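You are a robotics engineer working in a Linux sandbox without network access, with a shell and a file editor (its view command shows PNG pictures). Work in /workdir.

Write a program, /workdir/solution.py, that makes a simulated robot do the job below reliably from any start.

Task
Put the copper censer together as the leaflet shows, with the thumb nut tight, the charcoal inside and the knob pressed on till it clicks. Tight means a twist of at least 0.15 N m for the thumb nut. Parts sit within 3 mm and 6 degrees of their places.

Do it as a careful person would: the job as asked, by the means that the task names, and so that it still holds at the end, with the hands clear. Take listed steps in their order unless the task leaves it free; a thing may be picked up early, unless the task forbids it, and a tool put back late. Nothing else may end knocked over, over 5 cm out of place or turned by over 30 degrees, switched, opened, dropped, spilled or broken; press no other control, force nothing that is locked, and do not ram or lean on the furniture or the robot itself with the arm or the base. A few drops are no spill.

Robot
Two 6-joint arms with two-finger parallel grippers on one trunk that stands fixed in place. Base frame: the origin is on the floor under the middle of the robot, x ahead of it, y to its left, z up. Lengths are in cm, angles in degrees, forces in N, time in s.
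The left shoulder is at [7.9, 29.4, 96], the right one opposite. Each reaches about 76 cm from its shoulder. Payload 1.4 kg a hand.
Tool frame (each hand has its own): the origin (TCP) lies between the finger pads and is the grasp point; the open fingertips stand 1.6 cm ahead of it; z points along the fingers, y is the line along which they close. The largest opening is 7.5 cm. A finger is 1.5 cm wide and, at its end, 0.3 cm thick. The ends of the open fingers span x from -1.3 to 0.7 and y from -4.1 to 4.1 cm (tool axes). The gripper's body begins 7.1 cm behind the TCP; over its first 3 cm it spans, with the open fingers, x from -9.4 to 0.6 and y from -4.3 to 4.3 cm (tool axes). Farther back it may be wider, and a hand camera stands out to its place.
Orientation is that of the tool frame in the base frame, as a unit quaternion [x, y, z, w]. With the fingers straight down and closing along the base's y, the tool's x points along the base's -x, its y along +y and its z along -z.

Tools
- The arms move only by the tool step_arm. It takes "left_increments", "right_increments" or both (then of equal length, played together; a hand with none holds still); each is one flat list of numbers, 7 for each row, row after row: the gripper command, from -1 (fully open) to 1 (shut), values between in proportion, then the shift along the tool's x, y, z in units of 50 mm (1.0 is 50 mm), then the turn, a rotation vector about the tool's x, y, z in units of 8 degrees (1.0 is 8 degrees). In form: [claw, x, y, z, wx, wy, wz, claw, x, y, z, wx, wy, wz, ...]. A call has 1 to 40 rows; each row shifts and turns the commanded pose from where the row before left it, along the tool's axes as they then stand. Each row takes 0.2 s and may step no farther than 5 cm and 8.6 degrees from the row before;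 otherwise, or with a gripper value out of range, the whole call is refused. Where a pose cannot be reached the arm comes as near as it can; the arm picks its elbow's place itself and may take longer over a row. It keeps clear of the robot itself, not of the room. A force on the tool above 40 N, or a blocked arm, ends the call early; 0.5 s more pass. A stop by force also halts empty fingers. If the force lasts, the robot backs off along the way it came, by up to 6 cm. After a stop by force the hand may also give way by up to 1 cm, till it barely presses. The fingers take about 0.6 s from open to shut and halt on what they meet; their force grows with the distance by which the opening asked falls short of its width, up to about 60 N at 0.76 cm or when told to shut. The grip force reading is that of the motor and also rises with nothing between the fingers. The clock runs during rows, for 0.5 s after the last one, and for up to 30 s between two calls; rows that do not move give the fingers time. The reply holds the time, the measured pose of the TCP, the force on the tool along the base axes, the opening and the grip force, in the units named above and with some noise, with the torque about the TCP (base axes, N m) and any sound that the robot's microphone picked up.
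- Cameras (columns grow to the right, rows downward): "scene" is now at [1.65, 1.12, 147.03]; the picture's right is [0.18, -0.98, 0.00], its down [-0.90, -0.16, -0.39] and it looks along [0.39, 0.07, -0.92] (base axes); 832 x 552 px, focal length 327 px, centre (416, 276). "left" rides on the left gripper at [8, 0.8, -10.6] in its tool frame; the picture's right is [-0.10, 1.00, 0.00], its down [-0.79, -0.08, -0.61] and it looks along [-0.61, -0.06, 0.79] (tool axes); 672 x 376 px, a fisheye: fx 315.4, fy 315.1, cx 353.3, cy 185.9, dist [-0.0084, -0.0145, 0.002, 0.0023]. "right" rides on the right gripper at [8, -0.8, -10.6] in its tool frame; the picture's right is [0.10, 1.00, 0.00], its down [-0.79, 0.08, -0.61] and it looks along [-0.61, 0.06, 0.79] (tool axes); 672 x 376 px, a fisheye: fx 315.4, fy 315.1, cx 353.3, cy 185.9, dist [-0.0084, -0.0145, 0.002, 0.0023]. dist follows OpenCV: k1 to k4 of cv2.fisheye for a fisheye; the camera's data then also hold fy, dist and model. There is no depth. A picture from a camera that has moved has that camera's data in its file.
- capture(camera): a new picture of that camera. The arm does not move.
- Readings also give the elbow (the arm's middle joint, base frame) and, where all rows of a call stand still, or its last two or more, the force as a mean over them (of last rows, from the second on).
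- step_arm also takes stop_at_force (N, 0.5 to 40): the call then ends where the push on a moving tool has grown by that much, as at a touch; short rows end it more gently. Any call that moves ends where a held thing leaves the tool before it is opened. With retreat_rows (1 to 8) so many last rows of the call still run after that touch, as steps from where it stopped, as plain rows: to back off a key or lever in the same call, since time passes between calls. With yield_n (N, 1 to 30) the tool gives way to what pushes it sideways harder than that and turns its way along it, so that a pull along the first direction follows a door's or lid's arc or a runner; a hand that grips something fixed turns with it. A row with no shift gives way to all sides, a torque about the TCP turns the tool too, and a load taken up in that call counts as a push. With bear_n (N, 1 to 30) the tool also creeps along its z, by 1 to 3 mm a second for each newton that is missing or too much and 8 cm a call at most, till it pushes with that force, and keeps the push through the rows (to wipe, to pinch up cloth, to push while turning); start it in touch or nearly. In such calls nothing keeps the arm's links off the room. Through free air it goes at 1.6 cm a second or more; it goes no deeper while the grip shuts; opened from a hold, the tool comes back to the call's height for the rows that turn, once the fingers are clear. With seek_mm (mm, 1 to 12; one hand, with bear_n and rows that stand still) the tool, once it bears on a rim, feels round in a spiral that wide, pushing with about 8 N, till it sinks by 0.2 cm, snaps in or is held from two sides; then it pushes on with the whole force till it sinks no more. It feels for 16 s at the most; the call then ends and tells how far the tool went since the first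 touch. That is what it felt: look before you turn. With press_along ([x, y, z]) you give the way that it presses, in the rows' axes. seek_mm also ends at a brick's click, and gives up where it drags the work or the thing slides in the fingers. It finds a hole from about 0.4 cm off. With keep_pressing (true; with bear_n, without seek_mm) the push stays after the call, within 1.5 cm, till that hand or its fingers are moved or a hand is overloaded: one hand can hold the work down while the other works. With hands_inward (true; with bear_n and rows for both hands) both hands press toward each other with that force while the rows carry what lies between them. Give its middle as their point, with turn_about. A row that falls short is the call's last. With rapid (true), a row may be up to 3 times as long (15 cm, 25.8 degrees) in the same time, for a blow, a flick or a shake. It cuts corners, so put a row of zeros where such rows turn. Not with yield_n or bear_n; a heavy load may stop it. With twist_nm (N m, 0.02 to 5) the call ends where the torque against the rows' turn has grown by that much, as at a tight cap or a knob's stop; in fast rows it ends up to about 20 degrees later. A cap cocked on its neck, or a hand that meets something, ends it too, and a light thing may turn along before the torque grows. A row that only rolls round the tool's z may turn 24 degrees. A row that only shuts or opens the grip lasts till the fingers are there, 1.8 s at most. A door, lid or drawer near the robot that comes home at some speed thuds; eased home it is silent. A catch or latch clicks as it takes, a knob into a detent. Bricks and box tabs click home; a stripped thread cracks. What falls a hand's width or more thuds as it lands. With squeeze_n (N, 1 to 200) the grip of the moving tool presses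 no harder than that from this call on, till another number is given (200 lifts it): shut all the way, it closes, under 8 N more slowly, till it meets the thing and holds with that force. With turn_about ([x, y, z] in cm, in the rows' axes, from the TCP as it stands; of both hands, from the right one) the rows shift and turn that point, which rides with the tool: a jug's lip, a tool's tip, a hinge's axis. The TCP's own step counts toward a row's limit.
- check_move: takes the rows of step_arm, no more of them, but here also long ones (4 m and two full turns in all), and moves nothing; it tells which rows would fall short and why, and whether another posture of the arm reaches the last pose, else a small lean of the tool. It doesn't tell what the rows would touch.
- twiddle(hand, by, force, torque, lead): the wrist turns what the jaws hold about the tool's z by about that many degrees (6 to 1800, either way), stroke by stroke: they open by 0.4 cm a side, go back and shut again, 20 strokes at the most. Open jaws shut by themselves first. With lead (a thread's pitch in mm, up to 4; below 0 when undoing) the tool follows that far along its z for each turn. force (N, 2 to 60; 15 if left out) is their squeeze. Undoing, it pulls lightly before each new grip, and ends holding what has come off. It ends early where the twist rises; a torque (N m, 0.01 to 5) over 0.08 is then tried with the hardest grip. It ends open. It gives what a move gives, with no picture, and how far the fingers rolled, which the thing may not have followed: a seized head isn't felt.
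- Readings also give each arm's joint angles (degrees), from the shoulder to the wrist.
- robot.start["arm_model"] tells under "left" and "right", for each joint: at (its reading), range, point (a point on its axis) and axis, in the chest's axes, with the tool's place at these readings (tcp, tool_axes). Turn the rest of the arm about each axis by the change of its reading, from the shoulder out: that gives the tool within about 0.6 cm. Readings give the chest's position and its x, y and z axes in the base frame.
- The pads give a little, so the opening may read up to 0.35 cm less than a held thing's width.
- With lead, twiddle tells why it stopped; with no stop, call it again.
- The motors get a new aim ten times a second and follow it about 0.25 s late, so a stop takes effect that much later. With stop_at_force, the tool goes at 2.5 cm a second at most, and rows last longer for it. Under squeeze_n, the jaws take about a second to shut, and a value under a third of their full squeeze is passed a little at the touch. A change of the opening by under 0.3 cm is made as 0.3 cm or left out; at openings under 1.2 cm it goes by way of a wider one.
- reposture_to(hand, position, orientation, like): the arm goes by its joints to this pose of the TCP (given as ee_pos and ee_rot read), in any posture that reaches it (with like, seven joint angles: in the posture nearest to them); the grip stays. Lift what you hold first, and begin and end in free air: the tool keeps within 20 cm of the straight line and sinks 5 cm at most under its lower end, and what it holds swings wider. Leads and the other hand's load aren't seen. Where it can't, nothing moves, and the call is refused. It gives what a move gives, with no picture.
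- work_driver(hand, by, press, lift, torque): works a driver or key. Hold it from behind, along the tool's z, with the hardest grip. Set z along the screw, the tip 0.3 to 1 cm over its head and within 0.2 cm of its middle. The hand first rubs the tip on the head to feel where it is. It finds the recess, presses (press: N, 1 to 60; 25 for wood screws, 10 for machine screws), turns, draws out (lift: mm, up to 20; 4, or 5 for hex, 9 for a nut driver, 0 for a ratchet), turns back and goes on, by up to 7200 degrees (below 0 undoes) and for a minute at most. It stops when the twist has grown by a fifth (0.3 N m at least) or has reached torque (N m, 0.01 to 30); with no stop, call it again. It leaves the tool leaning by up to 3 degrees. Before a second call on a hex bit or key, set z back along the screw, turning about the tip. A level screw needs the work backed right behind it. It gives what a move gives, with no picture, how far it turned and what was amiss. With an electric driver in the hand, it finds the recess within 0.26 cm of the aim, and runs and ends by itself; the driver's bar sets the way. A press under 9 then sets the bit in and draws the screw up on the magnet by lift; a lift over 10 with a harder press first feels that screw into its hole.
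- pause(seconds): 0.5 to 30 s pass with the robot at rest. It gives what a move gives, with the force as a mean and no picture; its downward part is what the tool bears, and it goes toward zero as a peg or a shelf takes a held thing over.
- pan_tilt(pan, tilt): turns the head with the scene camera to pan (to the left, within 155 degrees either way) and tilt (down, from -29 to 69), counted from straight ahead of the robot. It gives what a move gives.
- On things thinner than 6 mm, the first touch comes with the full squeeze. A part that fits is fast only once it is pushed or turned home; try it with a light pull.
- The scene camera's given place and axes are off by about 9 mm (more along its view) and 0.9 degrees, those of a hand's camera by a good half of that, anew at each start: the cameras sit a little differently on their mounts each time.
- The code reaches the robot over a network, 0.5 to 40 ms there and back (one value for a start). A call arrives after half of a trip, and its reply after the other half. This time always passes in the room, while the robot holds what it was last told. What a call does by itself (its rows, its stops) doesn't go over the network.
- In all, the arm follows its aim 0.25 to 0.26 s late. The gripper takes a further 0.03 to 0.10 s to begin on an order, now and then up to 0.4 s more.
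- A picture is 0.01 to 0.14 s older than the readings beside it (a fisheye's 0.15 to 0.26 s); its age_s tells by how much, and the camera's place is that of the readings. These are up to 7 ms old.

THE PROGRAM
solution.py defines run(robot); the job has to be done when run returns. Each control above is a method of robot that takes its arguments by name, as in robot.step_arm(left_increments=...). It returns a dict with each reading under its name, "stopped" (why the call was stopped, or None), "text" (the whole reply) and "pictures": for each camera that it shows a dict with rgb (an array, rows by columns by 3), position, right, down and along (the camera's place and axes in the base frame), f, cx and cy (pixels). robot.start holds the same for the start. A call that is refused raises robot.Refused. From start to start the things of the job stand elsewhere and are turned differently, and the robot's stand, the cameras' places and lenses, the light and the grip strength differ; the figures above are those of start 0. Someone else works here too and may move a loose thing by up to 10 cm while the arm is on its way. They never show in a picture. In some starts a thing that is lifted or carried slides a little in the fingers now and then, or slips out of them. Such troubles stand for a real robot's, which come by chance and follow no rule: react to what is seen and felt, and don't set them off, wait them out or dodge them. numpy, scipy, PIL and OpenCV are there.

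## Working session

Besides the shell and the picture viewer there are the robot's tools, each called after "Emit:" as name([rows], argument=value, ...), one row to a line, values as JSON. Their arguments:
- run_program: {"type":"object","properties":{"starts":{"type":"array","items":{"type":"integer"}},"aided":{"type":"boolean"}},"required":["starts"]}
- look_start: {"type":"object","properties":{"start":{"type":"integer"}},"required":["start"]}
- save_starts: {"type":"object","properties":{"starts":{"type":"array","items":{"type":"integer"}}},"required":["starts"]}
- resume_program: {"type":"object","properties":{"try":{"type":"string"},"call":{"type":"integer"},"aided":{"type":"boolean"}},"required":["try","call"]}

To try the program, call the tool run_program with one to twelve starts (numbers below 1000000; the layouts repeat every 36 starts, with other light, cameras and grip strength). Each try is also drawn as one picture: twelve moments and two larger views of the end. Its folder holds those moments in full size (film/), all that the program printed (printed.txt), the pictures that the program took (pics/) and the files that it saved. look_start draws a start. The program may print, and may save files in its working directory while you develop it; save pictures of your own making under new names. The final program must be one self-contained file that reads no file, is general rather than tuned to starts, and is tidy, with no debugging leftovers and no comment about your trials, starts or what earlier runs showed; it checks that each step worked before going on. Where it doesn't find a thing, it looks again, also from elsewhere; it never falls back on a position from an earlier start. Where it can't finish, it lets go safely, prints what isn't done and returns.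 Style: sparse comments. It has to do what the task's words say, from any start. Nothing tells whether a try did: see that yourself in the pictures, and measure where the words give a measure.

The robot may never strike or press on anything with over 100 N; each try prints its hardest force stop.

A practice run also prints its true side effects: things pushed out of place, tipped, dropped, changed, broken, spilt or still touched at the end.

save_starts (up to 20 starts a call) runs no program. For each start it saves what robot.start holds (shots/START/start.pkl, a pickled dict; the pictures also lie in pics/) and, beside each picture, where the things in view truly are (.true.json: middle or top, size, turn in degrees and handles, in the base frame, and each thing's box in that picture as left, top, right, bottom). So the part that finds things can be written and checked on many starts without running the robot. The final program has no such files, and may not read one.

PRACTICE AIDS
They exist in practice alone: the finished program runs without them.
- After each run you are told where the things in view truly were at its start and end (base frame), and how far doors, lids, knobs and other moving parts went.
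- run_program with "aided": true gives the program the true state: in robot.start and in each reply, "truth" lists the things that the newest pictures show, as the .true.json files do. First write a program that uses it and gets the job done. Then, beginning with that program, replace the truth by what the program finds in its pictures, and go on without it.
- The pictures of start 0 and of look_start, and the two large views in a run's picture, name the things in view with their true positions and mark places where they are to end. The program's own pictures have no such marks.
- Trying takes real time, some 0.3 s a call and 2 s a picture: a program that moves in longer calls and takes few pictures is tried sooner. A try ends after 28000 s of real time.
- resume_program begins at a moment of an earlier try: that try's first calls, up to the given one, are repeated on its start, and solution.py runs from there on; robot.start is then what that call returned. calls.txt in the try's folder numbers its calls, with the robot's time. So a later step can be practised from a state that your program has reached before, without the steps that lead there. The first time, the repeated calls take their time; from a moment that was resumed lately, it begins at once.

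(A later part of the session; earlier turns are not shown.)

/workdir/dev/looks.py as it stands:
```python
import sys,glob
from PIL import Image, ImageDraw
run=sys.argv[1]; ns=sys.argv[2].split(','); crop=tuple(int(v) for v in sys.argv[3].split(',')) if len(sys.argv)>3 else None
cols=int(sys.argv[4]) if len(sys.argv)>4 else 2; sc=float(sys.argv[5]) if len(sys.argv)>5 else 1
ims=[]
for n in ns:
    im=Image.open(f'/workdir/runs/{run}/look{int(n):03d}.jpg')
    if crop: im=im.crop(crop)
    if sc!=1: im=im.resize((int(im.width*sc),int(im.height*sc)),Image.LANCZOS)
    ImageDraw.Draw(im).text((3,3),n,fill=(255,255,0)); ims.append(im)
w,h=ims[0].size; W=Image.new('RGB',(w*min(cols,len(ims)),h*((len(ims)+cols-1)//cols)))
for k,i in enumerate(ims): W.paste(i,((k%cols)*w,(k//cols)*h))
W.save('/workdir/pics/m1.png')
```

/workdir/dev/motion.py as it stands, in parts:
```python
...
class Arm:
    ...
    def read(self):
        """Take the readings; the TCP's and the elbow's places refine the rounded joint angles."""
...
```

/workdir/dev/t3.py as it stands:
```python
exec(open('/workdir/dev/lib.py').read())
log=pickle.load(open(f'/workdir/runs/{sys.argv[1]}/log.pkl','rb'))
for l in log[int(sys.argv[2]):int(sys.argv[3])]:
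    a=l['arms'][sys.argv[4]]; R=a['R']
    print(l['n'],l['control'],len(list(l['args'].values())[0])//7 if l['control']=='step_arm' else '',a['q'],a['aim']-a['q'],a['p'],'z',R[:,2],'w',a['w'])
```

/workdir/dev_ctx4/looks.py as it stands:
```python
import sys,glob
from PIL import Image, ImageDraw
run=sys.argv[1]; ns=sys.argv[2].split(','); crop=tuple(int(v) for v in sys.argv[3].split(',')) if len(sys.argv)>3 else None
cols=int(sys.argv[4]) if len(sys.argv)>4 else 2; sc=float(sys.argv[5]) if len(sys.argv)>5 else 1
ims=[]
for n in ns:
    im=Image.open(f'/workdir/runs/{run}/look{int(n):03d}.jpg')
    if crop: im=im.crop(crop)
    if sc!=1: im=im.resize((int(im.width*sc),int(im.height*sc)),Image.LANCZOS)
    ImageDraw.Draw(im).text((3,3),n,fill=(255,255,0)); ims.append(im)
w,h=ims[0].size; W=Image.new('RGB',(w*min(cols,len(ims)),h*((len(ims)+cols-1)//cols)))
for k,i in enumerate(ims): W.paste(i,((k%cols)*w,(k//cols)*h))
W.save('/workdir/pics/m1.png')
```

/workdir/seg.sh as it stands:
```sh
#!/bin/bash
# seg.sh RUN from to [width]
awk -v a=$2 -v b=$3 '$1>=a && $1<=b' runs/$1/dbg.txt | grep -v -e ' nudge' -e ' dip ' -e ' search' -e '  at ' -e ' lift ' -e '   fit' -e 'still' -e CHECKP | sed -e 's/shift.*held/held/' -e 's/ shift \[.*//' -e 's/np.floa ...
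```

View /workdir/pics/m1.png

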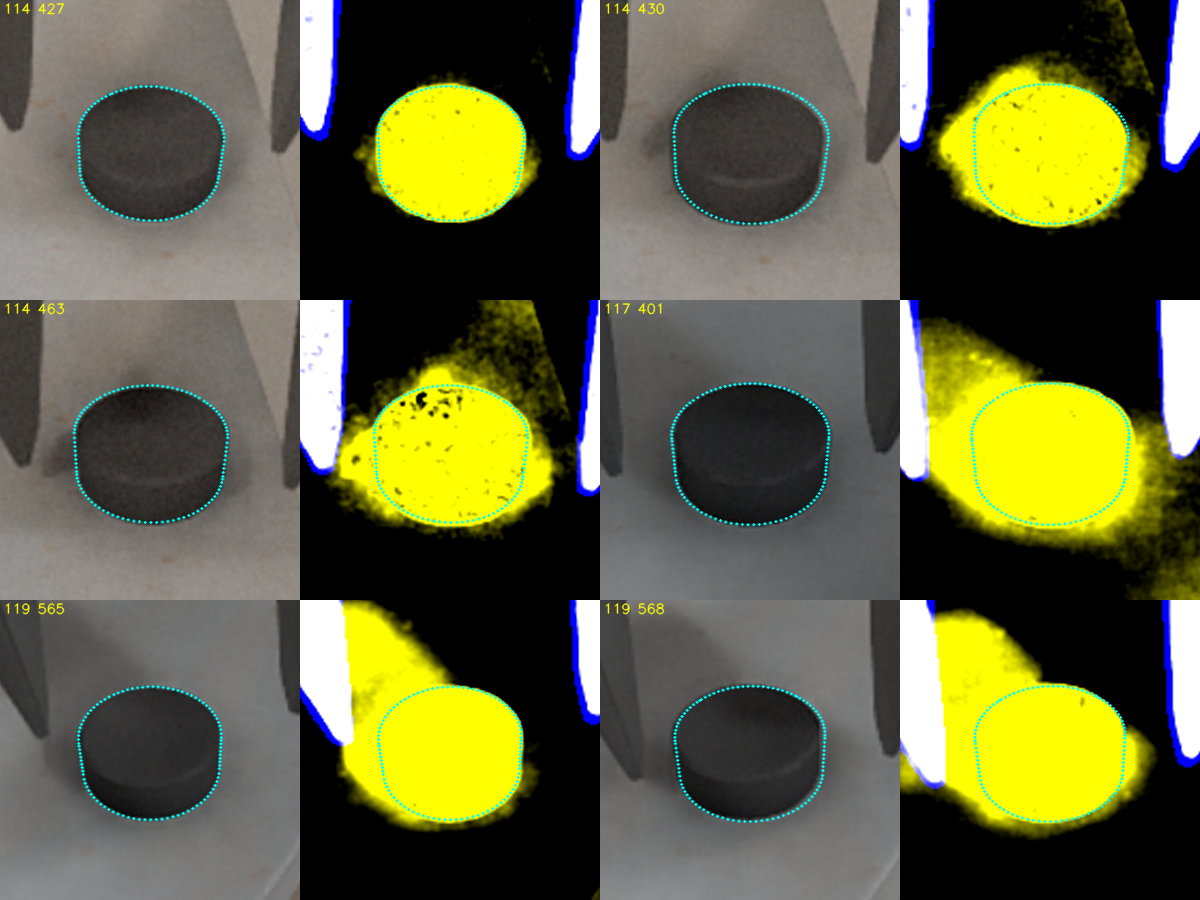

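```bash
cd /workdir; for x in "112 321" "117 312" "124 329" "128 259"; do set -- $x; echo "== $x"; awk -v n=$2 '$1>=n-28 && $1<=n' runs/031_start$1/dbg.txt | grep -E "stroke|RETRY|dip|nudge|fit|width|!" | sed -e 's/; the commanded.*//' | tail -12 | cut -c1-190; done; python3 dev/t3.py 031_start112 316 321 right | cut -c1-170;  python3 dev/t3.py 031_start117 308 312 left | cut -c1-170
```

```text
== 112 321
301       nudge [ 1.29 -0.87] -> [ 0.37 -0.42] stiff [0.6  0.92]
303    stroke 0 204 pad [0.3  0.11 1.25] twist 0.07 lag 1.27 TRUE nut off [0.1 0. ] z 0.36 tilt 1 rel 173 base yaw 157
307       dip 0.1812433146040604 aim-q 0.5914780366042578 sag -0.43118547051180733 play 1.585870166470803
308       dip -0.22750833372899137 aim-q 0.44999034457230636 sag -0.43118547051180733 play 1.5833238103655962
309       nudge [ 1.48 -0.  ] -> [ 0.5  -0.22] stiff [0.6  0.92]
311    stroke 0 203 pad [0.33 0.24 1.44] twist 0.07 lag 1.54 
316    fit [-0.01 -0.02  0.  ] [ 0.   -0.02 -0.  ] nut:0.56 pan:1.00 knob:0.97
317       dip 0.43707274775067617 aim-q 1.229406044436928 sag -0.43118547051180733 play 1.5898936629230678
318       dip -0.12536782576322025 aim-q 1.1628988202593646 sag -0.43118547051180733 play 1.5860413040916461
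319       nudge [ 1.38 -0.82] -> [ 1.  -0.5] stiff [0.6  0.98]
320       nudge [ 1. -0.] -> [ 1.18 -0.73] stiff [0.61 0.98]
321 RETRY the fingers missed the thumb nut
== 117 312
291       nudge [ 0.67 -1.17] -> [0.15 0.64] stiff [0.62 1.08]
292       nudge [0.   0.64] -> [0.4  0.35] stiff [0.62 1.11]
294    stroke 0 203 pad [ 0.2  -0.15  1.43] twist 0.12 lag -1.55 TRUE nut off [-0.1  0. ] z 0.16 tilt 1 rel 212 base yaw -124
299    fit [-0.07  0.06 -0.01] [-0.05 -0.1   0.14] nut:0.80 knob:1.00
300       nudge [ 0.   -0.82] -> [0.55 0.61] stiff [0.62 1.12]
301       nudge [0.   0.61] -> [0.84 0.2 ] stiff [0.62 1.07]
303    stroke 0 200 pad [ 0.46 -0.16  1.54] twist 0.41 lag -3.41 TRUE nut off [0. 0.] z 0.06 tilt 0 rel 143 base yaw 102
308    fit [-0.06 -0.06 -0.07] [-0.16 -0.31  0.24] nut:0.75 disc:1.00 knob:1.00
309       dip 0.0007558406543495266 aim-q 0.9338318957973613 sag -0.08518502342880763 play 1.981543770683618
310       nudge [1.36 0.  ] -> [0.95 0.87] stiff [0.6  1.07]
311       nudge [0.95 0.87] -> [1.05 0.28] stiff [0.74 1.04]
312 RETRY the fingers missed the thumb nut
== 124 329
309    stroke 0 202 pad [0.19 0.19 1.5 ] twist 0.06 lag 1.23 TRUE nut off [0. 0.] z 0.16 tilt 1 rel 79 base yaw 0
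314    fit [-0.01 -0.01  0.01] [-0.04  0.18 -0.  ] nut:0.68 disc:0.93 knob:1.00
315       dip -0.050985647766268016 aim-q 1.1635249734624153 sag -0.03569453546575918 play 1.5798345618799887
316       nudge [ 1.44 -0.  ] -> [ 0.74 -0.78] stiff [0.6  0.91]
317       nudge [ 0.74 -0.78] -> [ 0.79 -0.22] stiff [0.6  0.87]
319    stroke 0 203 pad [0.56 0.27 1.9 ] twist 0.04 lag 1.22 TRUE nut off [0. 0.] z 0.06 tilt 0 rel 237 base yaw -1
324    fit [-0.    0.    0.01] [-0.05  0.01  0.01] nut:0.75 disc:0.80 knob:1.00
325       dip 0.08020962160097156 aim-q 1.0431330018865026 sag -0.03569453546575918 play 1.5837886657919686
326       nudge [1.49 0.  ] -> [0.91 0.07] stiff [0.6  0.87]
327       nudge [0.91 0.  ] -> [ 0.77 -0.11] stiff [0.62 0.87]
329   ! step_arm stopped in row 11 (right hand): the held thing left the tool
329 RETRY stopped in row 11 (right hand): the held thing left the tool
== 128 259
236       dip 0.46794368965356625 aim-q 2.6850024599548945 sag -0.08673614082870792 play 1.753831494991253
237       dip 0.4501781279209638 aim-q 3.3394408621279297 sag -0.08673614082870792 play 1.753775761972911
240       dip -0.9180758942441543 aim-q -2.418051006436194 sag -0.08673614082870792 play 1.7755166327685983
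241       dip -0.9011331208537143 aim-q -3.723309444601604 sag -0.08673614082870792 play 1.7786139704797577
246    fit [-0.01 -0.13 -0.15] [0.35 0.35 0.04] nut:0.84 knob:1.00
247       nudge [-0.75 -1.05] -> [ 0.01 -0.32] stiff [1.   1.03]
249    stroke 0 162 pad [ 0.06 -0.08  1.  ] twist 0.06 lag 1.44 TRUE nut off [0. 0.] z 0.56 tilt 0 rel 145 base yaw 78
253       dip -0.3121973300240768 aim-q -1.831234021428557 sag 0.12155768098124473 play 1.7295520423965856
254       dip 0.33162996881080176 aim-q -1.0548387176673586 sag 0.12155768098124473 play 1.7339171167913947
255       nudge [-0.72  0.  ] -> [-0.17  0.02] stiff [1.   1.03]
257    stroke 0 145 pad [-0.06 -0.05  1.32] twist 0.1 lag 1.3 
259 RETRY the right arm has no room to turn
317 step_arm 4 [  45.21   48.86   62.49   70.6    79.79 -100.99] [ 0.46 -0.15  1.69 -1.55  0.89 -1.33] [40.56  2.26 85.14] z [-0.14  0.11 -0.98] w 3.98
318 step_arm 2 [  45.17   49.63   62.41   70.62   79.83 -101.02] [ 0.03  0.46  0.52 -1.55  0.04 -0.07] [40.51  2.15 84.58] z [-0.15  0.1  -0.98] w 3.98
319 step_arm 8 [  44.9    49.6    60.57   72.58   78.8  -101.01] [ 0.3   1.19  2.35 -3.51  1.07 -0.08] [40.49  2.24 85.38] z [-0.16  0.11 -0.98] w 3.98
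320 step_arm 8 [  44.77   49.59   59.24   73.55   78.71 -101.06] [ 0.22 -0.4   2.73 -1.94  1.02  0.05] [40.69  2.33 85.97] z [-0.16  0.11 -0.98] w 3.98
321 step_arm 5 [  44.77   49.59   59.24   73.49   78.71 -101.06] [-0.06 -0.42  1.11 -0.54  0.12  0.06] [40.71  2.35 85.97] z [-0.15  0.12 -0.98] w 0.0
309 step_arm 4 [ 14.92  51.96  59.09  62.4   83.   -48.79] [-0.94 -1.82  2.4  -2.97  0.85  0.41] [52.43 19.23 84.44] z [ 0.08 -0.15 -0.98] w 3.98
310 step_arm 8 [ 15.19  51.96  57.47  64.18  82.92 -48.69] [-0.51  0.93  2.25 -3.22  0.31 -0.08] [52.38 18.98 85.15] z [ 0.08 -0.16 -0.98] w 3.98
311 step_arm 8 [ 15.34  51.92  56.87  64.58  83.9  -48.69] [-0.35 -0.04  1.08 -0.38 -0.85 -0.  ] [52.53 19.11 85.47] z [ 0.09 -0.14 -0.99] w 3.98
312 step_arm 5 [ 15.49  51.96  56.73  65.71  84.12 -48.4 ] [-0.24 -0.08  0.04 -0.34  0.64 -0.19] [52.09 19.15 85.51] z [ 0.07 -0.13 -0.99] w 0.0
```

```bash
cd /workdir; cat > dev/t3.py <<'E'
exec(open('/workdir/dev/lib.py').read())
log=pickle.load(open(f'/workdir/runs/{sys.argv[1]}/log.pkl','rb'))
for i in range(int(sys.argv[2])-1,int(sys.argv[3])):
    l=log[i]; a=l['arms'][sys.argv[4]]; b=log[i+1]['arms'][sys.argv[4]]
    if l['control']!='capture': print(l['n'],len(list(l['args'].values())[0])//7 if l['control']=='step_arm' else 'p',a['q'].round(1),(b['aim']-a['q']).round(1),b['sag'][:5].round(1),'z',a['p'][2].round(2),'w',a['w'])
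E
python3 dev/t3.py 031_start112 238 262 right; echo; python3 dev/t3.py 031_start112 304 321 right
```

```text
238 10 [43.5 43.4 72.2 52.1 89.   1.3] [-0.2  1.6 -0.5 -0.1  0.   0. ] [-0.2 -0.6 -0.5 -0.2  0. ] z 85.16 w 2.58
239 2 [43.5 43.8 72.2 51.8 89.   1.3] [-0.2  1.9 -0.5  0.1  0.   0. ] [-0.2 -0.6 -0.5 -0.2  0. ] z 84.91 w 2.58
240 2 [43.5 43.9 72.  52.  89.   1.3] [-0.2  2.3 -0.3 -0.1  0.   0. ] [-0.2 -0.6 -0.5 -0.2  0. ] z 84.88 w 2.58
241 2 [43.5 43.9 72.  52.  89.   1.3] [-0.2  2.5 -0.3 -0.1  0.   0. ] [-0.2 -0.6 -0.5 -0.2  0. ] z 84.87 w 2.58
242 14 [43.5 44.1 71.7 52.3 89.   1.3] [-0.2  2.4 -0.  -0.3  0.   0. ] [-0.2 -0.6 -0.5 -0.2  0. ] z 84.88 w 2.58
243 21 [ 43.   45.4  68.9  67.  100.8 103.1] [ 0.2  1.  -1.2  0.4 -1.   1.4] [-0.2 -0.6 -0.5 -0.2  0. ] z 84.97 w 2.58
244 5 [ 42.8  45.2  68.9  67.  101.  103.2] [ 0.1 -3.3 -0.5 -0.2 -0.2 -0.1] [-0.2 -0.6 -0.5 -0.2  0. ] z 85.12 w 2.58
245 2 [ 42.7  45.2  68.9  67.  101.  103.1] [ 0.1 -3.8 -0.5 -0.2 -0.2  0. ] [-0.2 -0.4 -0.4 -0.2  0.1] z 85.13 w 2.58
246 5 [ 42.7  45.3  69.   66.9 101.  103.1] [-0.2 -0.5 -0.5 -0.1  0.   0. ] [-0.2 -0.4 -0.4 -0.2  0.1] z 85.02 w 2.58
247 4 [ 42.7  45.3  69.   66.9 101.  103.1] [-0.2 -0.5 -0.5 -0.1  0.   0. ] [-0.2 -0.4 -0.4 -0.2  0.1] z 85.02 w 3.98
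248 38 [  45.3   45.8   67.1   67.9   79.7 -101.7] [ 0.3  0.9 -0.4  0.5  0.8 -0.9] [-0.2 -0.4 -0.4 -0.2  0.1] z 85.47 w 3.98
249 p [  45.3   45.8   67.1   67.8   79.7 -101.8] [ 0.3  0.9 -0.4  0.6  0.8 -0.8] [-0.2 -0.4 -0.4 -0.2  0.1] z 85.47 w 3.98
251 4 [  45.1   46.1   67.1   67.7   79.6 -101.7] [ 0.   1.4 -0.4 -0.1  0.2 -0.1] [-0.2 -0.4 -0.4 -0.2  0.1] z 85.29 w 3.98
252 2 [  45.    47.6   66.4   67.9   79.6 -101.7] [ 0.1  0.4  0.3 -0.3  0.2 -0.1] [-0.2 -0.4 -0.4 -0.2  0.1] z 84.43 w 3.98
253 8 [  45.    47.5   66.1   69.2   79.6 -101.8] [-0.1 -0.3 -0.1  0.5  0.   0.1] [-0.2 -0.4 -0.4 -0.2  0.1] z 84.65 w 3.98
254 8 [  45.    47.5   66.1   69.    79.1 -101.7] [-0.2 -0.4 -0.4  0.   0.8 -0.1] [-0.2 -0.4 -0.4 -0.2 -0. ] z 84.65 w 3.98
255 5 [  44.9   47.5   66.    69.5   79.2 -101.7] [-0.1 -0.4 -0.4 -0.5  0.6 -0.1] [-0.2 -0.4 -0.4 -0.2 -0. ] z 84.66 w 2.58
256 37 [ 42.9  46.2  68.6  66.8 100.9 102.2] [ 0.2  0.8 -1.   0.7 -1.2  1.1] [-0.2 -0.4 -0.4 -0.2 -0. ] z 84.56 w 2.58
257 3 [ 42.7  46.2  68.6  66.8 101.  102.2] [ 0.  -0.4 -0.4 -0.2 -0.2  0. ] [-0.2 -0.4 -0.4 -0.2 -0. ] z 84.58 w 2.58
258 3 [ 42.7  46.2  68.6  66.8 101.1 102.2] [ 0.  -0.4 -0.4 -0.2 -0.2  0. ] [-0.2 -0.4 -0.4 -0.2 -0. ] z 84.57 w 3.98
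259 38 [  45.3   46.7   65.8   69.    80.1 -101.5] [ 0.3  0.8 -0.2  0.4  0.7 -1. ] [-0.2 -0.4 -0.4 -0.2 -0. ] z 85.42 w 3.98
260 4 [  45.1   46.8   65.8   68.9   80.  -101.5] [ 0.   1.6 -0.4 -0.1  0.1 -0. ] [-0.2 -0.4 -0.4 -0.2 -0. ] z 85.35 w 3.98
261 2 [  45.1   47.7   65.8   68.9   80.  -101.6] [ 0.1  1.3 -0.5 -0.1  0.1  0.1] [-0.2 -0.4 -0.4 -0.2 -0. ] z 84.62 w 3.98
262 8 [  45.    47.7   65.5   69.7   79.2 -101.6] [-0.2 -0.4 -0.1  0.7  0.8 -0. ] [-0.2 -0.4 -0.4 -0.2 -0. ] z 84.76 w 3.98

304 3 [ 42.8  46.8  66.4  68.3 100.1 102.3] [ 0.  -0.6 -0.  -1.   0.  -0. ] [-0.2 -0.4 -0.4 -0.6 -0.1] z 85.06 w 2.58
305 3 [ 42.8  46.8  66.4  68.2 100.1 102.3] [-0.  -0.6 -0.1 -1.   0.  -0. ] [-0.2 -0.4 -0.4 -0.6 -0.1] z 85.04 w 3.98
306 38 [  45.4   48.    63.4   70.2   79.7 -101.5] [ 0.3  0.7  0.7 -0.7  1.  -1.1] [-0.2 -0.4 -0.4 -0.6 -0.1] z 85.4 w 3.99
307 4 [  45.3   49.4   62.    71.3   79.6 -101.5] [-0.1  0.6  1.  -1.7  0.   0.1] [-0.2 -0.4 -0.4 -0.6 -0.1] z 84.94 w 3.98
308 2 [  45.2   50.    61.9   71.3   79.6 -101.5] [ 0.   0.4  1.1 -1.7  0.   0. ] [-0.2 -0.4 -0.4 -0.6 -0.1] z 84.53 w 3.98
309 8 [  45.2   49.9   60.5   73.5   79.6 -101.5] [-0.2 -0.4  1.  -0.8 -0.1  0. ] [-0.2 -0.4 -0.4 -0.9 -0.1] z 85.2 w 3.98
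310 5 [  45.1   49.9   60.5   74.1   79.7 -101.4] [-0.1 -0.4  1.  -1.4 -0.1 -0.1] [-0.2 -0.4 -0.4 -0.9 -0.1] z 85.22 w 2.58
311 37 [ 42.8  45.9  67.7  66.9  99.6 101.6] [ 0.4  0.3 -0.1 -0.5  1.5  1.5] [-0.2 -0.4 -0.4 -0.9 -0.1] z 85.17 w 2.58
312 3 [ 42.5  46.   67.5  67.   99.5 101.6] [ 0.1 -0.5 -0.3 -1.1  0.1  0. ] [-0.2 -0.4 -0.4 -0.9 -0.1] z 85.17 w 2.58
313 3 [ 42.6  45.9  67.7  67.   99.5 101.6] [ 0.  -0.4 -0.5 -1.   0.1 -0. ] [-0.2 -0.4 -0.4 -0.9 -0.1] z 85.19 w 3.98
314 37 [  45.4   48.1   63.4   70.    79.9 -101. ] [ 0.3  0.7  0.8 -0.9  0.8 -1.3] [-0.2 -0.4 -0.4 -0.9 -0.1] z 85.39 w 3.99
315 p [  45.4   48.1   63.4   70.    79.9 -101.1] [ 0.3  0.6  0.8 -1.   0.7 -1.2] [-0.2 -0.4 -0.4 -0.9 -0.1] z 85.37 w 3.99
317 4 [  45.2   48.9   62.5   70.6   79.8 -101. ] [-0.   1.2  0.4 -1.5  0.1 -0.1] [-0.2 -0.4 -0.4 -0.9 -0.1] z 85.14 w 3.98
318 2 [  45.2   49.6   62.4   70.6   79.8 -101. ] [ 0.   1.2  0.5 -1.5  0.  -0.1] [-0.2 -0.4 -0.4 -0.9 -0.1] z 84.58 w 3.98
319 8 [  44.9   49.6   60.6   72.6   78.8 -101. ] [ 0.1 -0.4  1.4 -1.   0.9 -0. ] [-0.2 -0.4 -0.2 -1.2  0. ] z 85.38 w 3.98
320 8 [  44.8   49.6   59.2   73.6   78.7 -101.1] [-0.1 -0.4  1.1 -0.6  0.1  0.1] [-0.2 -0.4 -0.2 -1.2  0. ] z 85.97 w 3.98
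321 5 [  44.8   49.6   59.2   73.5   78.7 -101.1] [-0.1 -0.4  1.1 -0.5  0.1  0.1] [-0.2 -0.4 -0.2 -1.2  0. ] z 85.97 w 0.0
```

```bash
cd /workdir; for s in 112 117 122; do echo == $s; grep -A1 -e "travel" runs/031_start$s/dbg.txt | grep -v '^--' | paste - - | sed -e 's/ z .*sag/ sag/' | cut -c1-110 | awk '{a[$3]=a[$3] "\n" $0} END{print a["right"]; print a["left"]}' | grep -v '^$' | awk 'NR%2==0' | head -22; grep -e STEP runs/031_start$s/dbg.txt | cut -d' ' -f1 | tr '\n' ' '; done; python3 - <<'E'
import pickle
log=pickle.load(open('/workdir/runs/031_start112/log.pkl','rb'))
for i in (305,310): print(log[i]['reply']['text'][:900]); print(log[i]['reply'].keys())
E
```

```text
== 112
11 travel right [37.82  2.71 80.55] sag [-0.04  0.05 -0.82  0.45  0.04 -0.02]
40 travel right [ 20. -50. 100.] sag [ 0.06  0.09 -0.28  0.04  0.04 -0.08]
227 travel right [39.48  1.81 89.69] sag [-0.19 -0.65 -0.48  0.09  0.04 -0.08]
427 travel right [ 38.67 -23.14  80.55] sag [-0.39 -0.16  0.51 -1.16 -0.24 -0.52]
462 travel right [ 49.1  -15.07  85.74] sag [ 0.01 -0.6   0.96 -0.93  0.12 -0.32]
501 travel right [ 20. -50. 100.] sag [-0.53 -0.43  0.88 -0.73  0.05 -0.3 ]
7 travel left [ 20.  50. 100.] sag [-0.22 -0.   -0.32  0.04 -0.32 -0.1 ]
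58 travel left [39.25  2.23 82.43] sag [-0.17 -2.65 -1.05 -2.13 -0.1  -0.04]
87 travel left [39.39  1.78 91.46] sag [-0.23 -0.19 -0.21 -0.21 -0.28 -0.14]
126 travel left [39.28  2.12 89.11] sag [-0.17 -0.27 -0.81  0.31  0.   -0.15]
186 travel left [42.4   5.69 92.37] sag [-0.31 -0.76 -0.7   0.2  -0.32 -0.13]
329 travel left [39.61  2.1  88.8 ] sag [-0.27  0.07 -0.62  0.27 -0.27 -0.31]
407 travel left [40.73  3.63 90.72] sag [-0.29 -2.1   1.31 -0.7  -0.16 -0.37]
502 travel left [51.5  13.77 81.78] sag [-0.48  0.07 -0.4   0.09 -0.36 -0.44]
542 travel left [ 20.  50. 100.] sag [-0.44  0.28 -0.3  -0.18 -0.3  -0.41]
0 11 72 111 172 212 247 392 426 462 501 == 117
11 travel right [ 20. -50. 100.] sag [ 0.04 -0.1  -0.11 -0.07 -0.14 -0.2 ]
457 travel right [ 37.47 -10.53  81.94] sag [-0.19 -0.37 -0.51 -0.38  0.06 -0.08]
4 travel left [32.49  8.95 93.  ] sag [-0.01 -0.36  0.25 -0.02  0.    0.15]
12 travel left [49.93 10.05 88.56] sag [-0.03  0.37 -0.99  0.3   0.    0.15]
45 travel left [46.38 -2.29 83.24] sag [ 0.13 -0.38 -1.37  0.43 -0.25 -0.02]
83 travel left [36.33  2.94 80.45] sag [ 0.12 -0.03 -0.18 -0.09  0.06 -0.03]
121 travel left [38.92 27.48 84.21] sag [ 0.23 -0.34 -0.26  0.19  0.   -0.06]
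180 travel left [29.08 -0.99 80.66] sag [ 0.07 -0.47 -0.14  0.31 -0.42  0.22]
316 travel left [ 20.  50. 100.] sag [-0.31  0.36 -0.36 -0.42 -0.2  -0.49]
354 travel left [ 27.82 -20.58  82.49] sag [-0.61 -0.98  1.63 -0.51 -0.07 -0.49]
391 travel left [33.73 -7.   80.55] sag [-0.23 -0.34  0.79 -0.63 -0.1  -0.44]
408 travel left [33.09 -7.69 80.55] sag [-0.24 -0.58  0.68 -0.23 -0.07 -0.36]
442 travel left [ 20.  50. 100.] sag [-0.38  0.44 -0.44 -0.52  0.07 -0.33]
486 travel left [51.32 18.85 95.55] sag [ 0.06 -2.06  2.08 -1.47  0.07 -0.3 ]
654 travel left [32.54 -2.23 81.91] sag [-0.54 -1.16  0.63 -0.78 -0.38 -0.52]
689 travel left [51.12 18.97 95.67] sag [-0.34 -1.43  0.52 -0.31 -0.14 -0.52]
724 travel left [51.35 18.83 97.85] sag [-0.14 -1.34  1.05 -0.05 -0.18 -0.67]
0 11 45 83 121 180 216 354 391 442 710 == 122
11 travel right [ 20. -50. 100.] sag [-0.08 -0.26  0.08 -0.23  0.    0.13]
212 travel right [39.78 -2.34 89.7 ] sag [-0.06 -0.48  0.22 -0.23  0.15  0.11]
341 travel right [53.29 -7.73 79.16] sag [-0.62 -0.2   0.16 -1.39 -0.31 -0.28]
373 travel right [39.13 -1.77 91.37] sag [-0.51 -0.58  1.11 -1.36 -0.22 -0.36]
447 travel right [39.03 -1.88 91.43] sag [-0.58  0.05  0.47 -1.05 -0.38 -0.41]
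504 travel right [39.21 -1.97 95.75] sag [-0.58 -0.47  0.14 -0.85 -0.31 -0.33]
4 travel left [40.   11.36 93.  ] sag [ 0.05 -0.21 -0.12  0.01  0.    0.42]
12 travel left [36.98  2.23 80.45] sag [-0.   -0.09 -0.38  0.09  0.    0.42]
38 travel left [50.57  7.26 88.56] sag [-0.12 -0.39  0.18 -0.36 -0.08 -0.08]
71 travel left [35.84 23.5  83.24] sag [-0.05 -0.45  0.32 -0.33  0.28 -0.03]
81 travel left [34.71 33.53 83.24] sag [-0.06 -0.54  0.24 -0.13  0.28 -0.03]
117 travel left [52.79 18.94 80.45] sag [ 0.05 -0.62  0.06 -0.21  0.07  0.05]
157 travel left [46.67 32.   84.21] sag [-0.04 -0.48 -0.3  -0.08 -0.07 -0.16]
198 travel left [ 20.  50. 100.] sag [ 0.39  0.21 -0.37 -0.02 -0.32 -0.01]
545 travel left [39.12 -2.04 97.92] sag [-0.12  0.03 -0.73  0.14 -0.17 -0.17]
0 11 71 117 157 198 228 327 432 490 530 t: 544.6
left_ee_pos: [19.01, 49.46, 100.3]
left_ee_rot: [-0.462, 0.879, 0.062, 0.102]
left_wrist_force: [-0.2, 0.4, 0.4]
left_ft_torque: [0.0, -0.02, 0.0]
left_gripper_width: 1.8
left_gripper_force: 0.1
left_joint angles: [-55.6, -11.1, 0.0, 108.5, 68.9, 90.8, -0.3]
left_elbow: [4.29, 27.41, 121.88]
right_ee_pos: [39.76, 2.41, 85.75]
right_ee_rot: [0.954, -0.285, -0.086, -0.029]
right_wrist_force: [-2.8, -3.9, 0.8]
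right_ft_torque: [0.04, 0.02, -0.05]
right_gripper_width: 3.99
right_gripper_force: 0.3
right_joint angles: [45.4, 48.0, 0.0, 63.4, 70.2, 79.7, -101.5]
right_elbow: [21.23, -14.6, 113.68]
right joints allow a turn about the tool's z of: [70.0, -10.0]
chest position: [0.0, -0.01, 95.99]
chest axes: [[1.0, 0.0, 0.0], [0.0, 1.0, 0.0], [0.0, 0.0, 1.0]]
head pan, tilt: [-0.1, 57.0]
dict_keys(['stopped', 'text', 't', 'left_ee_pos', 'left_ee_rot', 'left_wrist_force', 'left_ft_torque', 'left_gripper_width', 'left_gripper_force', 'left_joint angles', 'left_elbow', 'right_ee_pos', 'right_ee_rot', 'right_wrist_force', 'right_ft_torque', 'right_gripper_width', 'right_gripper_force', 'right_joint angles', 'right_elbow', "right joints allow a turn about the tool's z of", 'chest position', 'chest axes', 'head pan, tilt', 'truth'])
t: 558.7
left_ee_pos: [19.01, 49.46, 100.31]
left_ee_rot: [-0.462, 0.879, 0.062, 0.102]
left_wrist_force: [-0.3, 0.8, 0.3]
left_ft_torque: [0.02, -0.02, 0.0]
left_gripper_width: 1.8
left_gripper_force: 0.1
left_joint angles: [-55.6, -11.1, 0.0, 108.5, 68.9, 90.8, -0.3]
left_elbow: [4.29, 27.41, 121.88]
right_ee_pos: [39.14, 2.64, 85.52]
right_ee_rot: [0.489, 0.868, -0.029, 0.079]
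right_wrist_force: [-4.8, -5.4, -0.1]
right_ft_torque: [0.23, -0.12, 0.07]
right_gripper_width: 2.58
right_gripper_force: 53.0
right_joint angles: [42.8, 46.0, 0.0, 67.7, 66.9, 99.6, 101.6]
right_elbow: [21.41, -15.69, 114.42]
right joints allow a turn about the tool's z of: [10.0, -230.0]
chest position: [0.0, -0.01, 95.99]
chest axes: [[1.0, 0.0, 0.0], [0.0, 1.0, 0.0], [0.0, 0.0, 1.0]]
head pan, tilt: [-0.1, 57.0]
dict_keys(['stopped', 'text', 't', 'left_ee_pos', 'left_ee_rot', 'left_wrist_force', 'left_ft_torque', 'left_gripper_width', 'left_gripper_force', 'left_joint angles', 'left_elbow', 'right_ee_pos', 'right_ee_rot', 'right_wrist_force', 'right_ft_torque', 'right_gripper_width', 'right_gripper_force', 'right_joint angles', 'right_elbow', "right joints allow a turn about the tool's z of", 'chest position', 'chest axes', 'head pan, tilt', 'truth'])
```

```bash
cd /workdir; grep -E "site|PICK nut|RETRY|stroke" runs/031_start128/dbg.txt | sed -e 's/np.float64//g' | cut -c1-150 | head -12; python3 dev/t3.py 031_start128 242 259 right; echo; ./seg.sh 031_start121 474 488 200; python3 dev/t3.py 031_start121 478 488 right | tail -9; python3 dev/t3.py 031_start121 484 488 left
```

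```text
11 site [40.85  2.72 74.  ]
210 PICK nut (10, 0, (-84.36752184806808), (42.66172350332877), array([41.38,  2.61, 82.45])) right
249    stroke 0 162 pad [ 0.06 -0.08  1.  ] twist 0.06 lag 1.44 TRUE nut off [0. 0.] z 0.56 tilt 0 rel 145 base yaw 78
257    stroke 0 145 pad [-0.06 -0.05  1.32] twist 0.1 lag 1.3 
259 RETRY the right arm has no room to turn
279    stroke 0 205 pad [-0.1   0.01  1.27] twist 0.07 lag -1.35 TRUE nut off [ 0.  -0.1] z 0.56 tilt 1 rel 154 base yaw 76
285    stroke 0 203 pad [-0.1  -0.12  1.08] twist 0.08 lag -1.4 
294    stroke 0 204 pad [-0.1   0.02  0.89] twist 0.06 lag -1.14 TRUE nut off [ 0.1 -0.1] z 0.46 tilt 1 rel 106 base yaw 72
301    stroke 0 203 pad [-0.25 -0.01  1.22] twist 0.08 lag -1.49 
310    stroke 0 204 pad [-0.12  0.02  1.09] twist 0.08 lag -1.2 TRUE nut off [ 0.1 -0.1] z 0.36 tilt 1 rel 59 base yaw 68
317    stroke 0 204 pad [-0.13 -0.02  0.89] twist 0.07 lag -1.51 
326    stroke 0 204 pad [-0.08  0.03  0.92] twist 0.07 lag -1.23 TRUE nut off [0.1 0. ] z 0.26 tilt 1 rel 8 base yaw 67
242 6 [ 40.9  64.2  33.5  84.8 100.6  67.8] [-0.1  1.  -2.4  1.2  0.   0.1] [-0.1  0.1 -0.5  0.3  0.1] z 85.64 w 2.55
243 4 [ 40.9  65.5  31.   86.1 100.6  67.8] [-0.1 -0.2  0.1 -0.1  0.   0.1] [-0.1  0.1 -0.5  0.3  0.1] z 85.68 w 3.95
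244 33 [  42.8   61.1   40.4   86.2   80.1 -101.5] [ 0.2 -1.6 -0.9  0.9  0.6 -1.2] [-0.1  0.1 -0.5  0.3  0.1] z 85.28 w 3.95
245 p [  42.8   60.9   40.7   86.1   80.  -102. ] [ 0.3 -1.5 -1.1  1.1  0.7 -0.7] [-0.1  0.1 -0.5  0.3  0.1] z 85.27 w 3.95
247 8 [  42.8   60.9   40.7   85.3   79.2 -101.9] [-0.1  0.1 -0.6  1.3  0.7 -0. ] [-0.1  0.1 -0.5  0.3 -0.1] z 85.06 w 3.95
248 5 [  42.8   60.8   41.    85.1   79.2 -101.9] [-0.1  0.3 -0.8  1.5  0.7 -0. ] [-0.1  0.1 -0.5  0.3 -0.1] z 85.05 w 2.59
249 29 [40.9 67.  29.4 86.  99.8 59.9] [-0.2  1.5 -0.6  0.7  1.3  1.6] [-0.1  0.1 -0.5  0.3 -0.1] z 84.97 w 2.59
250 3 [41.  66.7 29.2 85.8 99.7 60.2] [-0.1  0.4 -0.3  0.6  0.  -0.2] [-0.1  0.1 -0.5  0.3 -0.1] z 85.29 w 2.55
251 3 [41.  66.6 29.5 85.7 99.6 60.2] [-0.1  0.5 -0.6  0.7  0.1 -0.2] [-0.1  0.1 -0.5  0.3 -0.1] z 85.25 w 3.95
252 26 [ 43.5  63.2  37.5  86.2  80.2 -88.6] [ 0.1 -1.9 -0.1  0.7 -1.  -1.3] [-0.1  0.1 -0.5  0.3 -0.1] z 84.69 w 3.99
253 3 [ 43.5  63.   37.8  85.9  80.2 -88.7] [-0.  -1.8 -0.8  0.6 -0.1  0.2] [-0.1  0.1 -0.5  0.3 -0.1] z 84.7 w 3.95
254 2 [ 43.4  61.6  38.9  85.2  80.2 -88.8] [ 0.  -1.1 -1.9  1.3 -0.1  0.3] [-0.1  0.1 -0.5  0.3 -0.1] z 85.34 w 3.95
255 8 [ 43.4  61.5  39.1  84.5  80.2 -88.8] [-0.   0.3 -0.8  1.3 -0.1  0.1] [-0.1  0.1 -0.5  0.3 -0.1] z 85.33 w 3.95
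256 5 [ 43.4  61.6  39.   84.4  80.3 -88.8] [-0.1  0.2 -0.7  1.4 -0.2  0.1] [-0.1  0.1 -0.5  0.3 -0.1] z 85.31 w 2.59
257 25 [40.9 67.  28.2 85.6 99.  56.1] [-0.6  1.7 -0.4  1.4  0.7  1.4] [-0.1  0.1 -0.5  0.3 -0.1] z 85.48 w 2.59
258 3 [40.9 67.8 26.  86.5 98.9 56.5] [-0.1 -0.7  1.6 -0.5  0.1 -0.3] [-0.1  0.1 -0.5  0.3 -0.1] z 85.69 w 2.59
259 3 [40.9 69.1 24.6 87.8 98.9 56.5] [-0.2 -2.   3.  -1.9  0.  -0.3] [-0.1  0.1 -0.5  0.3 -0.1] z 85.26 w 3.99

474 LOOK right p [40.23 10.24 88.24]
474    SITS pan [-0.14 -0.17 -0.  ] tilt 0.1 0.52 TRUE pan off [-0.2 -0.1] z 0.01 tilt 0 rel 338 base yaw 171
478 LOOK right p [38.06  7.46 88.07]
478    SITS pan [-0.13 -0.06 -0.01] tilt 0.1 0.54 TRUE pan off [-0.3 -0.1] z 0.01 tilt 0 rel 337 base yaw 171
478 STEP lay the charcoal on the pan 1070 60
478 PICK disc (31, 0, (-32.9903694599167), (-43.39854814538019), array([42.87, -4.88, 74.  ])) left
478 travel right [ 20. -50. 100.] z 90.06949210251473 margin 0.3 27
479 travel left [56.19 -2.59 80.44] z 84.43716730070211 margin 0.4 42
483 LOOK left p [55.87 -2.17 80.02]
486 LOOK left p [56.12 -1.98 80.15]
487   ! step_arm stopped in row 9 (left hand): the force on the tool passed its limit at 40 N (the readings are from after the stop)
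487 RETRY stopped in row 9 (left hand): the force on the tool passed its limit at 40 N (the readings are from after the stop)
479 28 [-54.  -14.4 110.3  67.4  89.2   1.1] [ 0.2 -0.7  0.4  1.2 -0.4  1.2] [ 0.3  0.  -0.7  0.2 -0. ] z 99.97 w 5.58
480 40 [-54.  -14.4 110.6  67.5  89.1   1.1] [ 0.3 -0.7  0.2  1.1 -0.4  1.2] [ 0.3  0.  -0.7  0.2 -0. ] z 99.89 w 5.58
481 3 [-54.1 -14.4 110.6  67.5  89.1   1.1] [ 0.3 -0.6  0.2  1.1 -0.4  1.2] [ 0.3  0.  -0.7  0.2 -0. ] z 99.89 w 5.58
482 p [-54.1 -14.4 110.6  67.5  89.1   1.1] [ 0.3 -0.6  0.2  1.1 -0.4  1.2] [ 0.3  0.  -0.7  0.2 -0. ] z 99.88 w 5.58
484 4 [-54.1 -14.5 110.6  67.5  89.1   1.1] [ 0.3 -0.6  0.1  1.1 -0.4  1.2] [ 0.3  0.  -0.7  0.2 -0. ] z 99.87 w 5.58
485 p [-54.1 -14.5 110.6  67.5  89.1   1.1] [ 0.3 -0.6  0.1  1.1 -0.4  1.2] [ 0.3  0.  -0.7  0.2 -0. ] z 99.87 w 5.58
487 10 [-54.  -14.5 110.7  67.5  89.2   1.1] [ 0.2 -0.6  0.1  1.1 -0.4  1.2] [ 0.3  0.  -0.7  0.2 -0. ] z 99.85 w 5.58
488 7 [-54.  -14.5 110.7  67.5  89.2   1.1] [ 0.2 -0.6  0.1  1.1 -0.4  1.2] [ 0.3  0.  -0.7  0.2 -0. ] z 99.85 w 5.58
484 4 [32.6 65.5 46.8 36.7 92.3 -2.2] [ 0.8  4.3  3.9 -7.5  0.1  1.5] [-0.1  0.3  2.5 -4.3 -0.9] z 80.05 w 5.44
485 p [32.7 65.6 46.8 36.7 92.5 -2.3] [ 0.7  4.3  3.9 -7.5 -0.1  1.6] [-0.1  0.3  2.5 -4.3 -0.9] z 80.05 w 5.44
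487 10 [33.2 69.2 49.7 28.7 91.8 -1.3] [0. 0. 0. 0. 0. 0.] [-0.1  0.3  2.5 -4.3 -0.9] z 75.92 w 5.44
488 7 [33.2 68.9 50.6 27.8 91.7 -1.3] [-0.1  0.7  1.6 -3.4 -0.8  0.2] [-0.1  0.3  2.5 -4.3 -0.9] z 75.87 w 5.44
```

```bash
cd /workdir; awk '$1>=479 && $1<=510' runs/031_start121/dbg.txt | sed -e 's/np.float64//g' | cut -c1-210 | head -40; python3 dev/t3.py 031_start121 479 483 left; python3 dev/looks.py 031_start121 483,486 0,0,1344,752 2 0.7
```

```text
479    at [-0.17  0.11 -0.03] [0.72 0.01 0.24] sag [ 0.34  0.05 -0.68  0.18 -0.04  0.16]
479 travel left [56.19 -2.59 80.44] z 84.43716730070211 margin 0.4 42
481    at [-0.4   0.26 -0.61] [ 0.53  1.63 -0.84] sag [-0.44 -0.85  2.05 -2.17 -0.75 -0.36]
483    search disc 1.0 [-0.41 -0.5  -0.02] 2.5
483    search lid 0.92 [-0.23  0.02 -0.26] 1.6
483    fit [0.09 0.16 0.2 ] [-0.64  0.73  0.07] disc:1.00 lid:0.91
483 LOOK left p [55.87 -2.17 80.02] shift [-0.51 -0.58 -0.28] twist [ 1.   -1.78  1.31] disc[-0.62 -1.11] lid[-0.57 -1.16] 
486    search disc 1.0 [-0.14 -0.04 -0.11] 2.5
486    search lid 0.96 [-0.04  0.04 -0.14] 1.4
486    fit [0.01 0.01 0.09] [-0.15  0.04 -0.  ] disc:1.00 lid:0.91
486 LOOK left p [56.12 -1.98 80.15] shift [-0.5  -0.56 -0.18] twist [ 0.95 -1.91  1.38] disc[-0.69 -1.13] lid[-0.59 -1.19] 
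487   ! step_arm stopped in row 9 (left hand): the force on the tool passed its limit at 40 N (the readings are from after the stop); the commanded pose is now the measured one {}
487 RETRY stopped in row 9 (left hand): the force on the tool passed its limit at 40 N (the readings are from after the stop); the commanded pose is now the measured one
491 travel left [ 20.  50. 100.] z 85.97521062699046 margin 1.3 31
492    at [ 0.16  0.57 -1.01] [ 0.94 -0.4   1.45] sag [ 0.12  0.25  0.94 -1.93 -0.89  0.21]
494    still foot 0.9922975897789001
494    still disc 0.9312170147895813
494    still lid 0.9624212384223938
494    still knob 0.9666231870651245
494 PICK disc (35, 0, (-73.54364202310927), (-43.39854814538019), array([42.87, -4.88, 74.  ])) left
494 travel left [56.24 -2.88 80.4 ] z 80.399152044289 margin 0.3 39
495    at [-0.52 -0.78 -2.33] [-0.56  0.87 -1.11] sag [-0.3  -1.28  0.29 -0.1  -0.15  0.25]
497    search disc 0.95 [0.33 0.09 0.02] 2.5
497    search lid 0.84 [ 0.17 -0.03  0.16] 1.4
497    fit [-0.05 -0.01 -0.04] [ 0.56 -0.34  0.  ] disc:0.94 lid:0.90
497 LOOK left p [55.69 -3.68 78.04] shift [-0.54 -0.58 -0.22] twist [ 1.06 -1.32  1.06] disc[-0.5  -1.09] lid[-0.48 -1.17] 
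500    search disc 0.88 [ 0.22  0.14 -0.21] 2.5
500    search lid 0.85 [ 0.36  0.02 -0.18] 1.4
500    fit [-0.04 -0.06  0.06] [-0.11 -0.04 -0.04] disc:0.92 lid:0.94
500 LOOK left p [56.56 -1.92 76.56] shift [-0.58 -0.63 -0.16] twist [ 0.98 -1.41  1.07] disc[-0.38 -0.88] lid[-0.31 -0.97] 
503    search disc 0.78 [-0.32 -0.11  0.09] 2.5
503    search lid 0.76 [-0.17 -0.02  0.17] 1.4
503    fit [ 0.03  0.06 -0.02] [ 0.11 -0.01  0.03] disc:0.79 lid:0.87
503 LOOK left p [56.33 -2.57 75.78] shift [-0.55 -0.57 -0.18] twist [ 1.03 -1.31  1.05] disc[-0.5  -1.14] lid[-0.48 -1.2 ] 
503    miss [-0.11  0.32 -0.29]
505       nudge [2.17 1.11] -> [-1.08 -0.41] stiff [0.71 1.16]
506       nudge [-1.08 -0.41] -> [0.55 0.05] stiff [0.8  1.16]
507       nudge [0.55 0.  ] -> [-0.02  0.02] stiff [0.78 1.16]
507    miss [-0.12  0.04  1.58]
508    width 0.0 moved [-0.27  0.07  1.54]
479 28 [-53.8  -9.6 105.8  66.7  92.2   1.1] [-0.8 -0.3  1.4 -1.4 -0.2 -0.3] [-0.5 -0.2  1.3 -0.9 -0.7] z 100.59 w 4.03
480 40 [32.2 66.1 43.1 41.9 89.8 -1.9] [ 0.2  1.   1.4 -2.4 -1.  -0.4] [-0.5 -0.2  1.3 -0.9 -0.7] z 80.67 w 5.44
481 3 [32.2 66.6 44.3 39.  89.8 -2. ] [ 0.2  1.3  3.1 -3.3 -1.  -0.3] [-0.4 -0.8  2.  -2.2 -0.7] z 79.83 w 5.44
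482 p [32.2 66.7 44.3 39.  89.8 -2. ] [ 0.2  1.3  3.1 -3.3 -1.  -0.3] [-0.4 -0.8  2.  -2.2 -0.7] z 79.82 w 5.44
```

View /workdir/pics/m1.png

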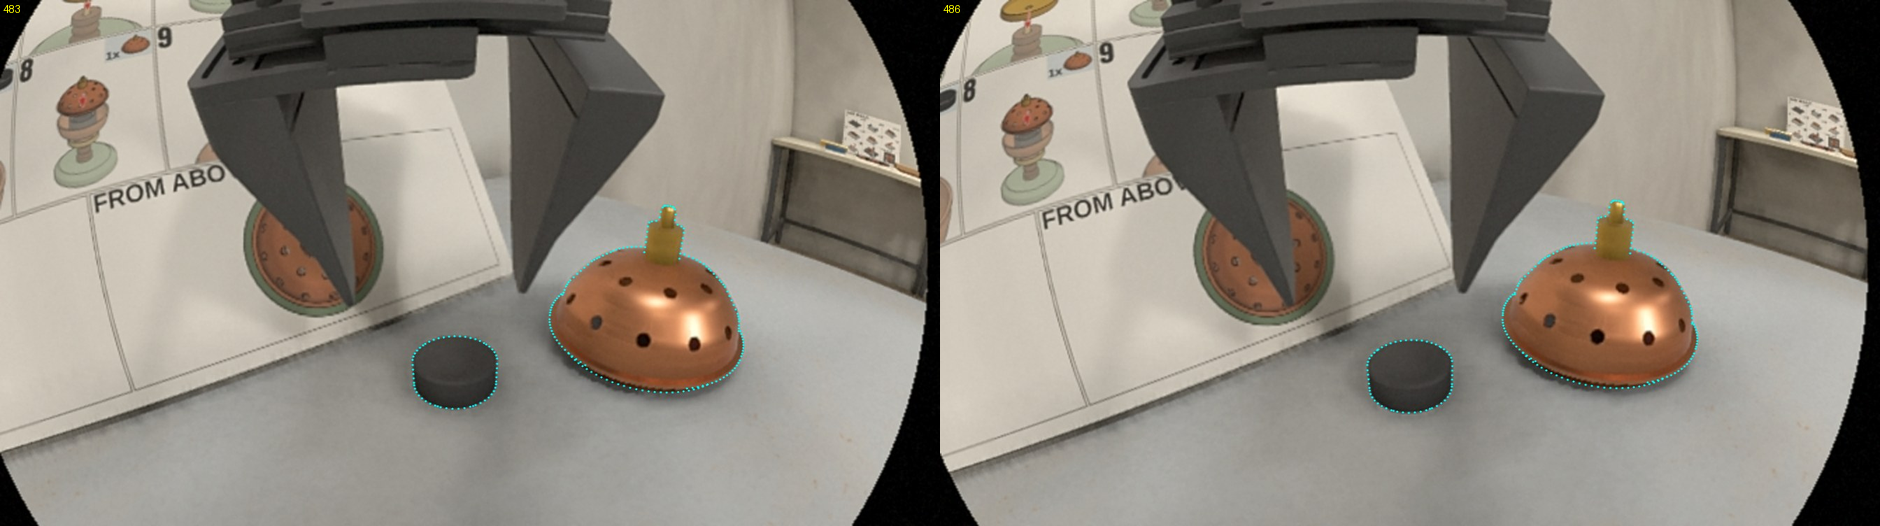

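```bash
cd /workdir; python3 - <<'E'
import pickle,numpy as np
np.set_printoptions(precision=2,suppress=True)
log=pickle.load(open('/workdir/runs/031_start121/log.pkl','rb'))
for l in log[473:509]:
    r=l['reply']; T={t['name'].split()[-1]:t for t in r.get('truth',[])}
    if l['control']=='capture': print(l['n'],'truth',[(n,T[n]['centre']) for n in ('foot','bowl','pan') if n in T])
    elif l['n'] in (480,481,484,485,487,488,495,498,501,504,505,506,507,508): print(l['n'],r['left_ee_pos'],r['left_wrist_force'],r['left_ft_torque'],r['left_joint angles'],[k for k in r if 'reach' in k or 'clear' in k])
E
ls runs/031_start121 | grep -v -e look -e ckpt; ls runs/031_start121/film
```

```text
474 truth [('foot', [41.5, 11.5, 78.7]), ('bowl', [41.5, 11.6, 83.2]), ('pan', [41.3, 11.5, 84.1])]
478 truth [('foot', [41.5, 11.5, 78.7]), ('bowl', [41.5, 11.5, 83.2]), ('pan', [41.2, 11.4, 84.1])]
480 [56.01, -1.35, 81.15] [-0.6, 0.5, 1.0] [0.05, 0.05, 0.02] [32.2, 66.1, 0.0, 43.1, 41.9, 89.8, -1.9] []
481 [56.4, -1.6, 80.3] [3.4, -1.9, 6.3] [0.48, 0.75, 0.05] [32.2, 66.6, 0.0, 44.3, 39.0, 89.8, -2.0] []
483 truth [('foot', [41.5, 11.5, 78.7]), ('bowl', [41.5, 11.5, 83.2]), ('pan', [41.2, 11.4, 84.1])]
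484 [56.61, -1.41, 80.33] [5.5, -2.1, 17.6] [1.43, 2.43, -0.19] [32.6, 65.5, 0.0, 46.8, 36.7, 92.3, -2.2] []
485 [56.62, -1.41, 80.33] [6.1, -1.8, 17.5] [1.42, 2.34, -0.2] [32.7, 65.5, 0.0, 46.8, 36.7, 92.5, -2.3] []
486 truth [('foot', [41.5, 11.5, 78.7]), ('bowl', [41.5, 11.5, 83.2]), ('pan', [41.2, 11.4, 84.1])]
487 [56.7, -2.4, 76.09] [-1.2, 0.3, 4.6] [-0.15, 0.04, -0.03] [33.2, 69.2, 0.0, 49.7, 28.7, 91.8, -1.3] []
488 [56.68, -2.43, 76.06] [2.1, -0.2, 5.8] [-0.11, 0.15, -0.09] [33.2, 68.9, 0.0, 50.7, 27.8, 91.7, -1.3] []
494 truth [('foot', [41.5, 11.5, 78.7]), ('bowl', [41.5, 11.5, 83.2]), ('pan', [41.2, 11.4, 84.1])]
495 [56.24, -3.1, 78.25] [-8.6, 4.7, 1.6] [0.07, 0.08, 0.09] [29.7, 72.4, 0.0, 38.1, 42.5, 67.2, -40.2] []
497 truth [('foot', [41.5, 11.5, 78.7]), ('bowl', [41.5, 11.5, 83.2]), ('pan', [41.2, 11.4, 84.1])]
498 [57.16, -1.3, 76.74] [-0.5, -0.5, 1.6] [-0.02, 0.07, -0.02] [27.9, 72.7, 0.0, 40.9, 39.5, 67.4, -40.2] []
500 truth [('foot', [41.5, 11.5, 78.7]), ('bowl', [41.5, 11.5, 83.2]), ('pan', [41.2, 11.4, 84.1])]
501 [56.88, -1.99, 75.95] [-8.6, 5.5, 1.4] [-0.01, -0.02, 0.05] [28.6, 74.4, 0.0, 39.2, 39.7, 67.4, -40.7] []
503 truth [('foot', [41.5, 11.5, 78.7]), ('bowl', [41.5, 11.5, 83.2]), ('pan', [41.2, 11.4, 84.1])]
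504 [57.44, -2.95, 78.14] [6.9, -4.0, -0.8] [0.04, 0.04, 0.0] [29.1, 72.1, 0.0, 39.7, 38.4, 67.4, -39.5] []
505 [56.51, -1.92, 77.42] [-3.1, 2.3, -0.9] [-0.08, -0.03, -0.03] [29.1, 72.3, 0.0, 39.9, 41.5, 68.9, -39.5] []
506 [57.07, -2.39, 77.88] [3.5, -1.2, -1.4] [-0.08, -0.04, -0.03] [29.1, 72.2, 0.0, 39.6, 40.1, 68.5, -39.5] []
507 [56.87, -2.27, 77.82] [1.1, 0.0, -0.6] [-0.01, -0.09, 0.0] [29.0, 72.2, 0.0, 39.5, 40.7, 68.4, -39.5] []
508 [56.74, -2.26, 77.78] [0.1, -0.1, -1.2] [-0.02, -0.03, 0.0] [29.1, 72.2, 0.0, 39.5, 41.1, 68.4, -39.5] []
calls.txt
dbg.txt
film
film.png
log.pkl
pics
printed.txt
solution.py
00_0s.png
01_34s.png
02_99s.png
03_144s.png
04_199s.png
05_306s.png
06_427s.png
07_677s.png
08_801s.png
09_918s.png
10_1125s.png
11_1209s.png
```

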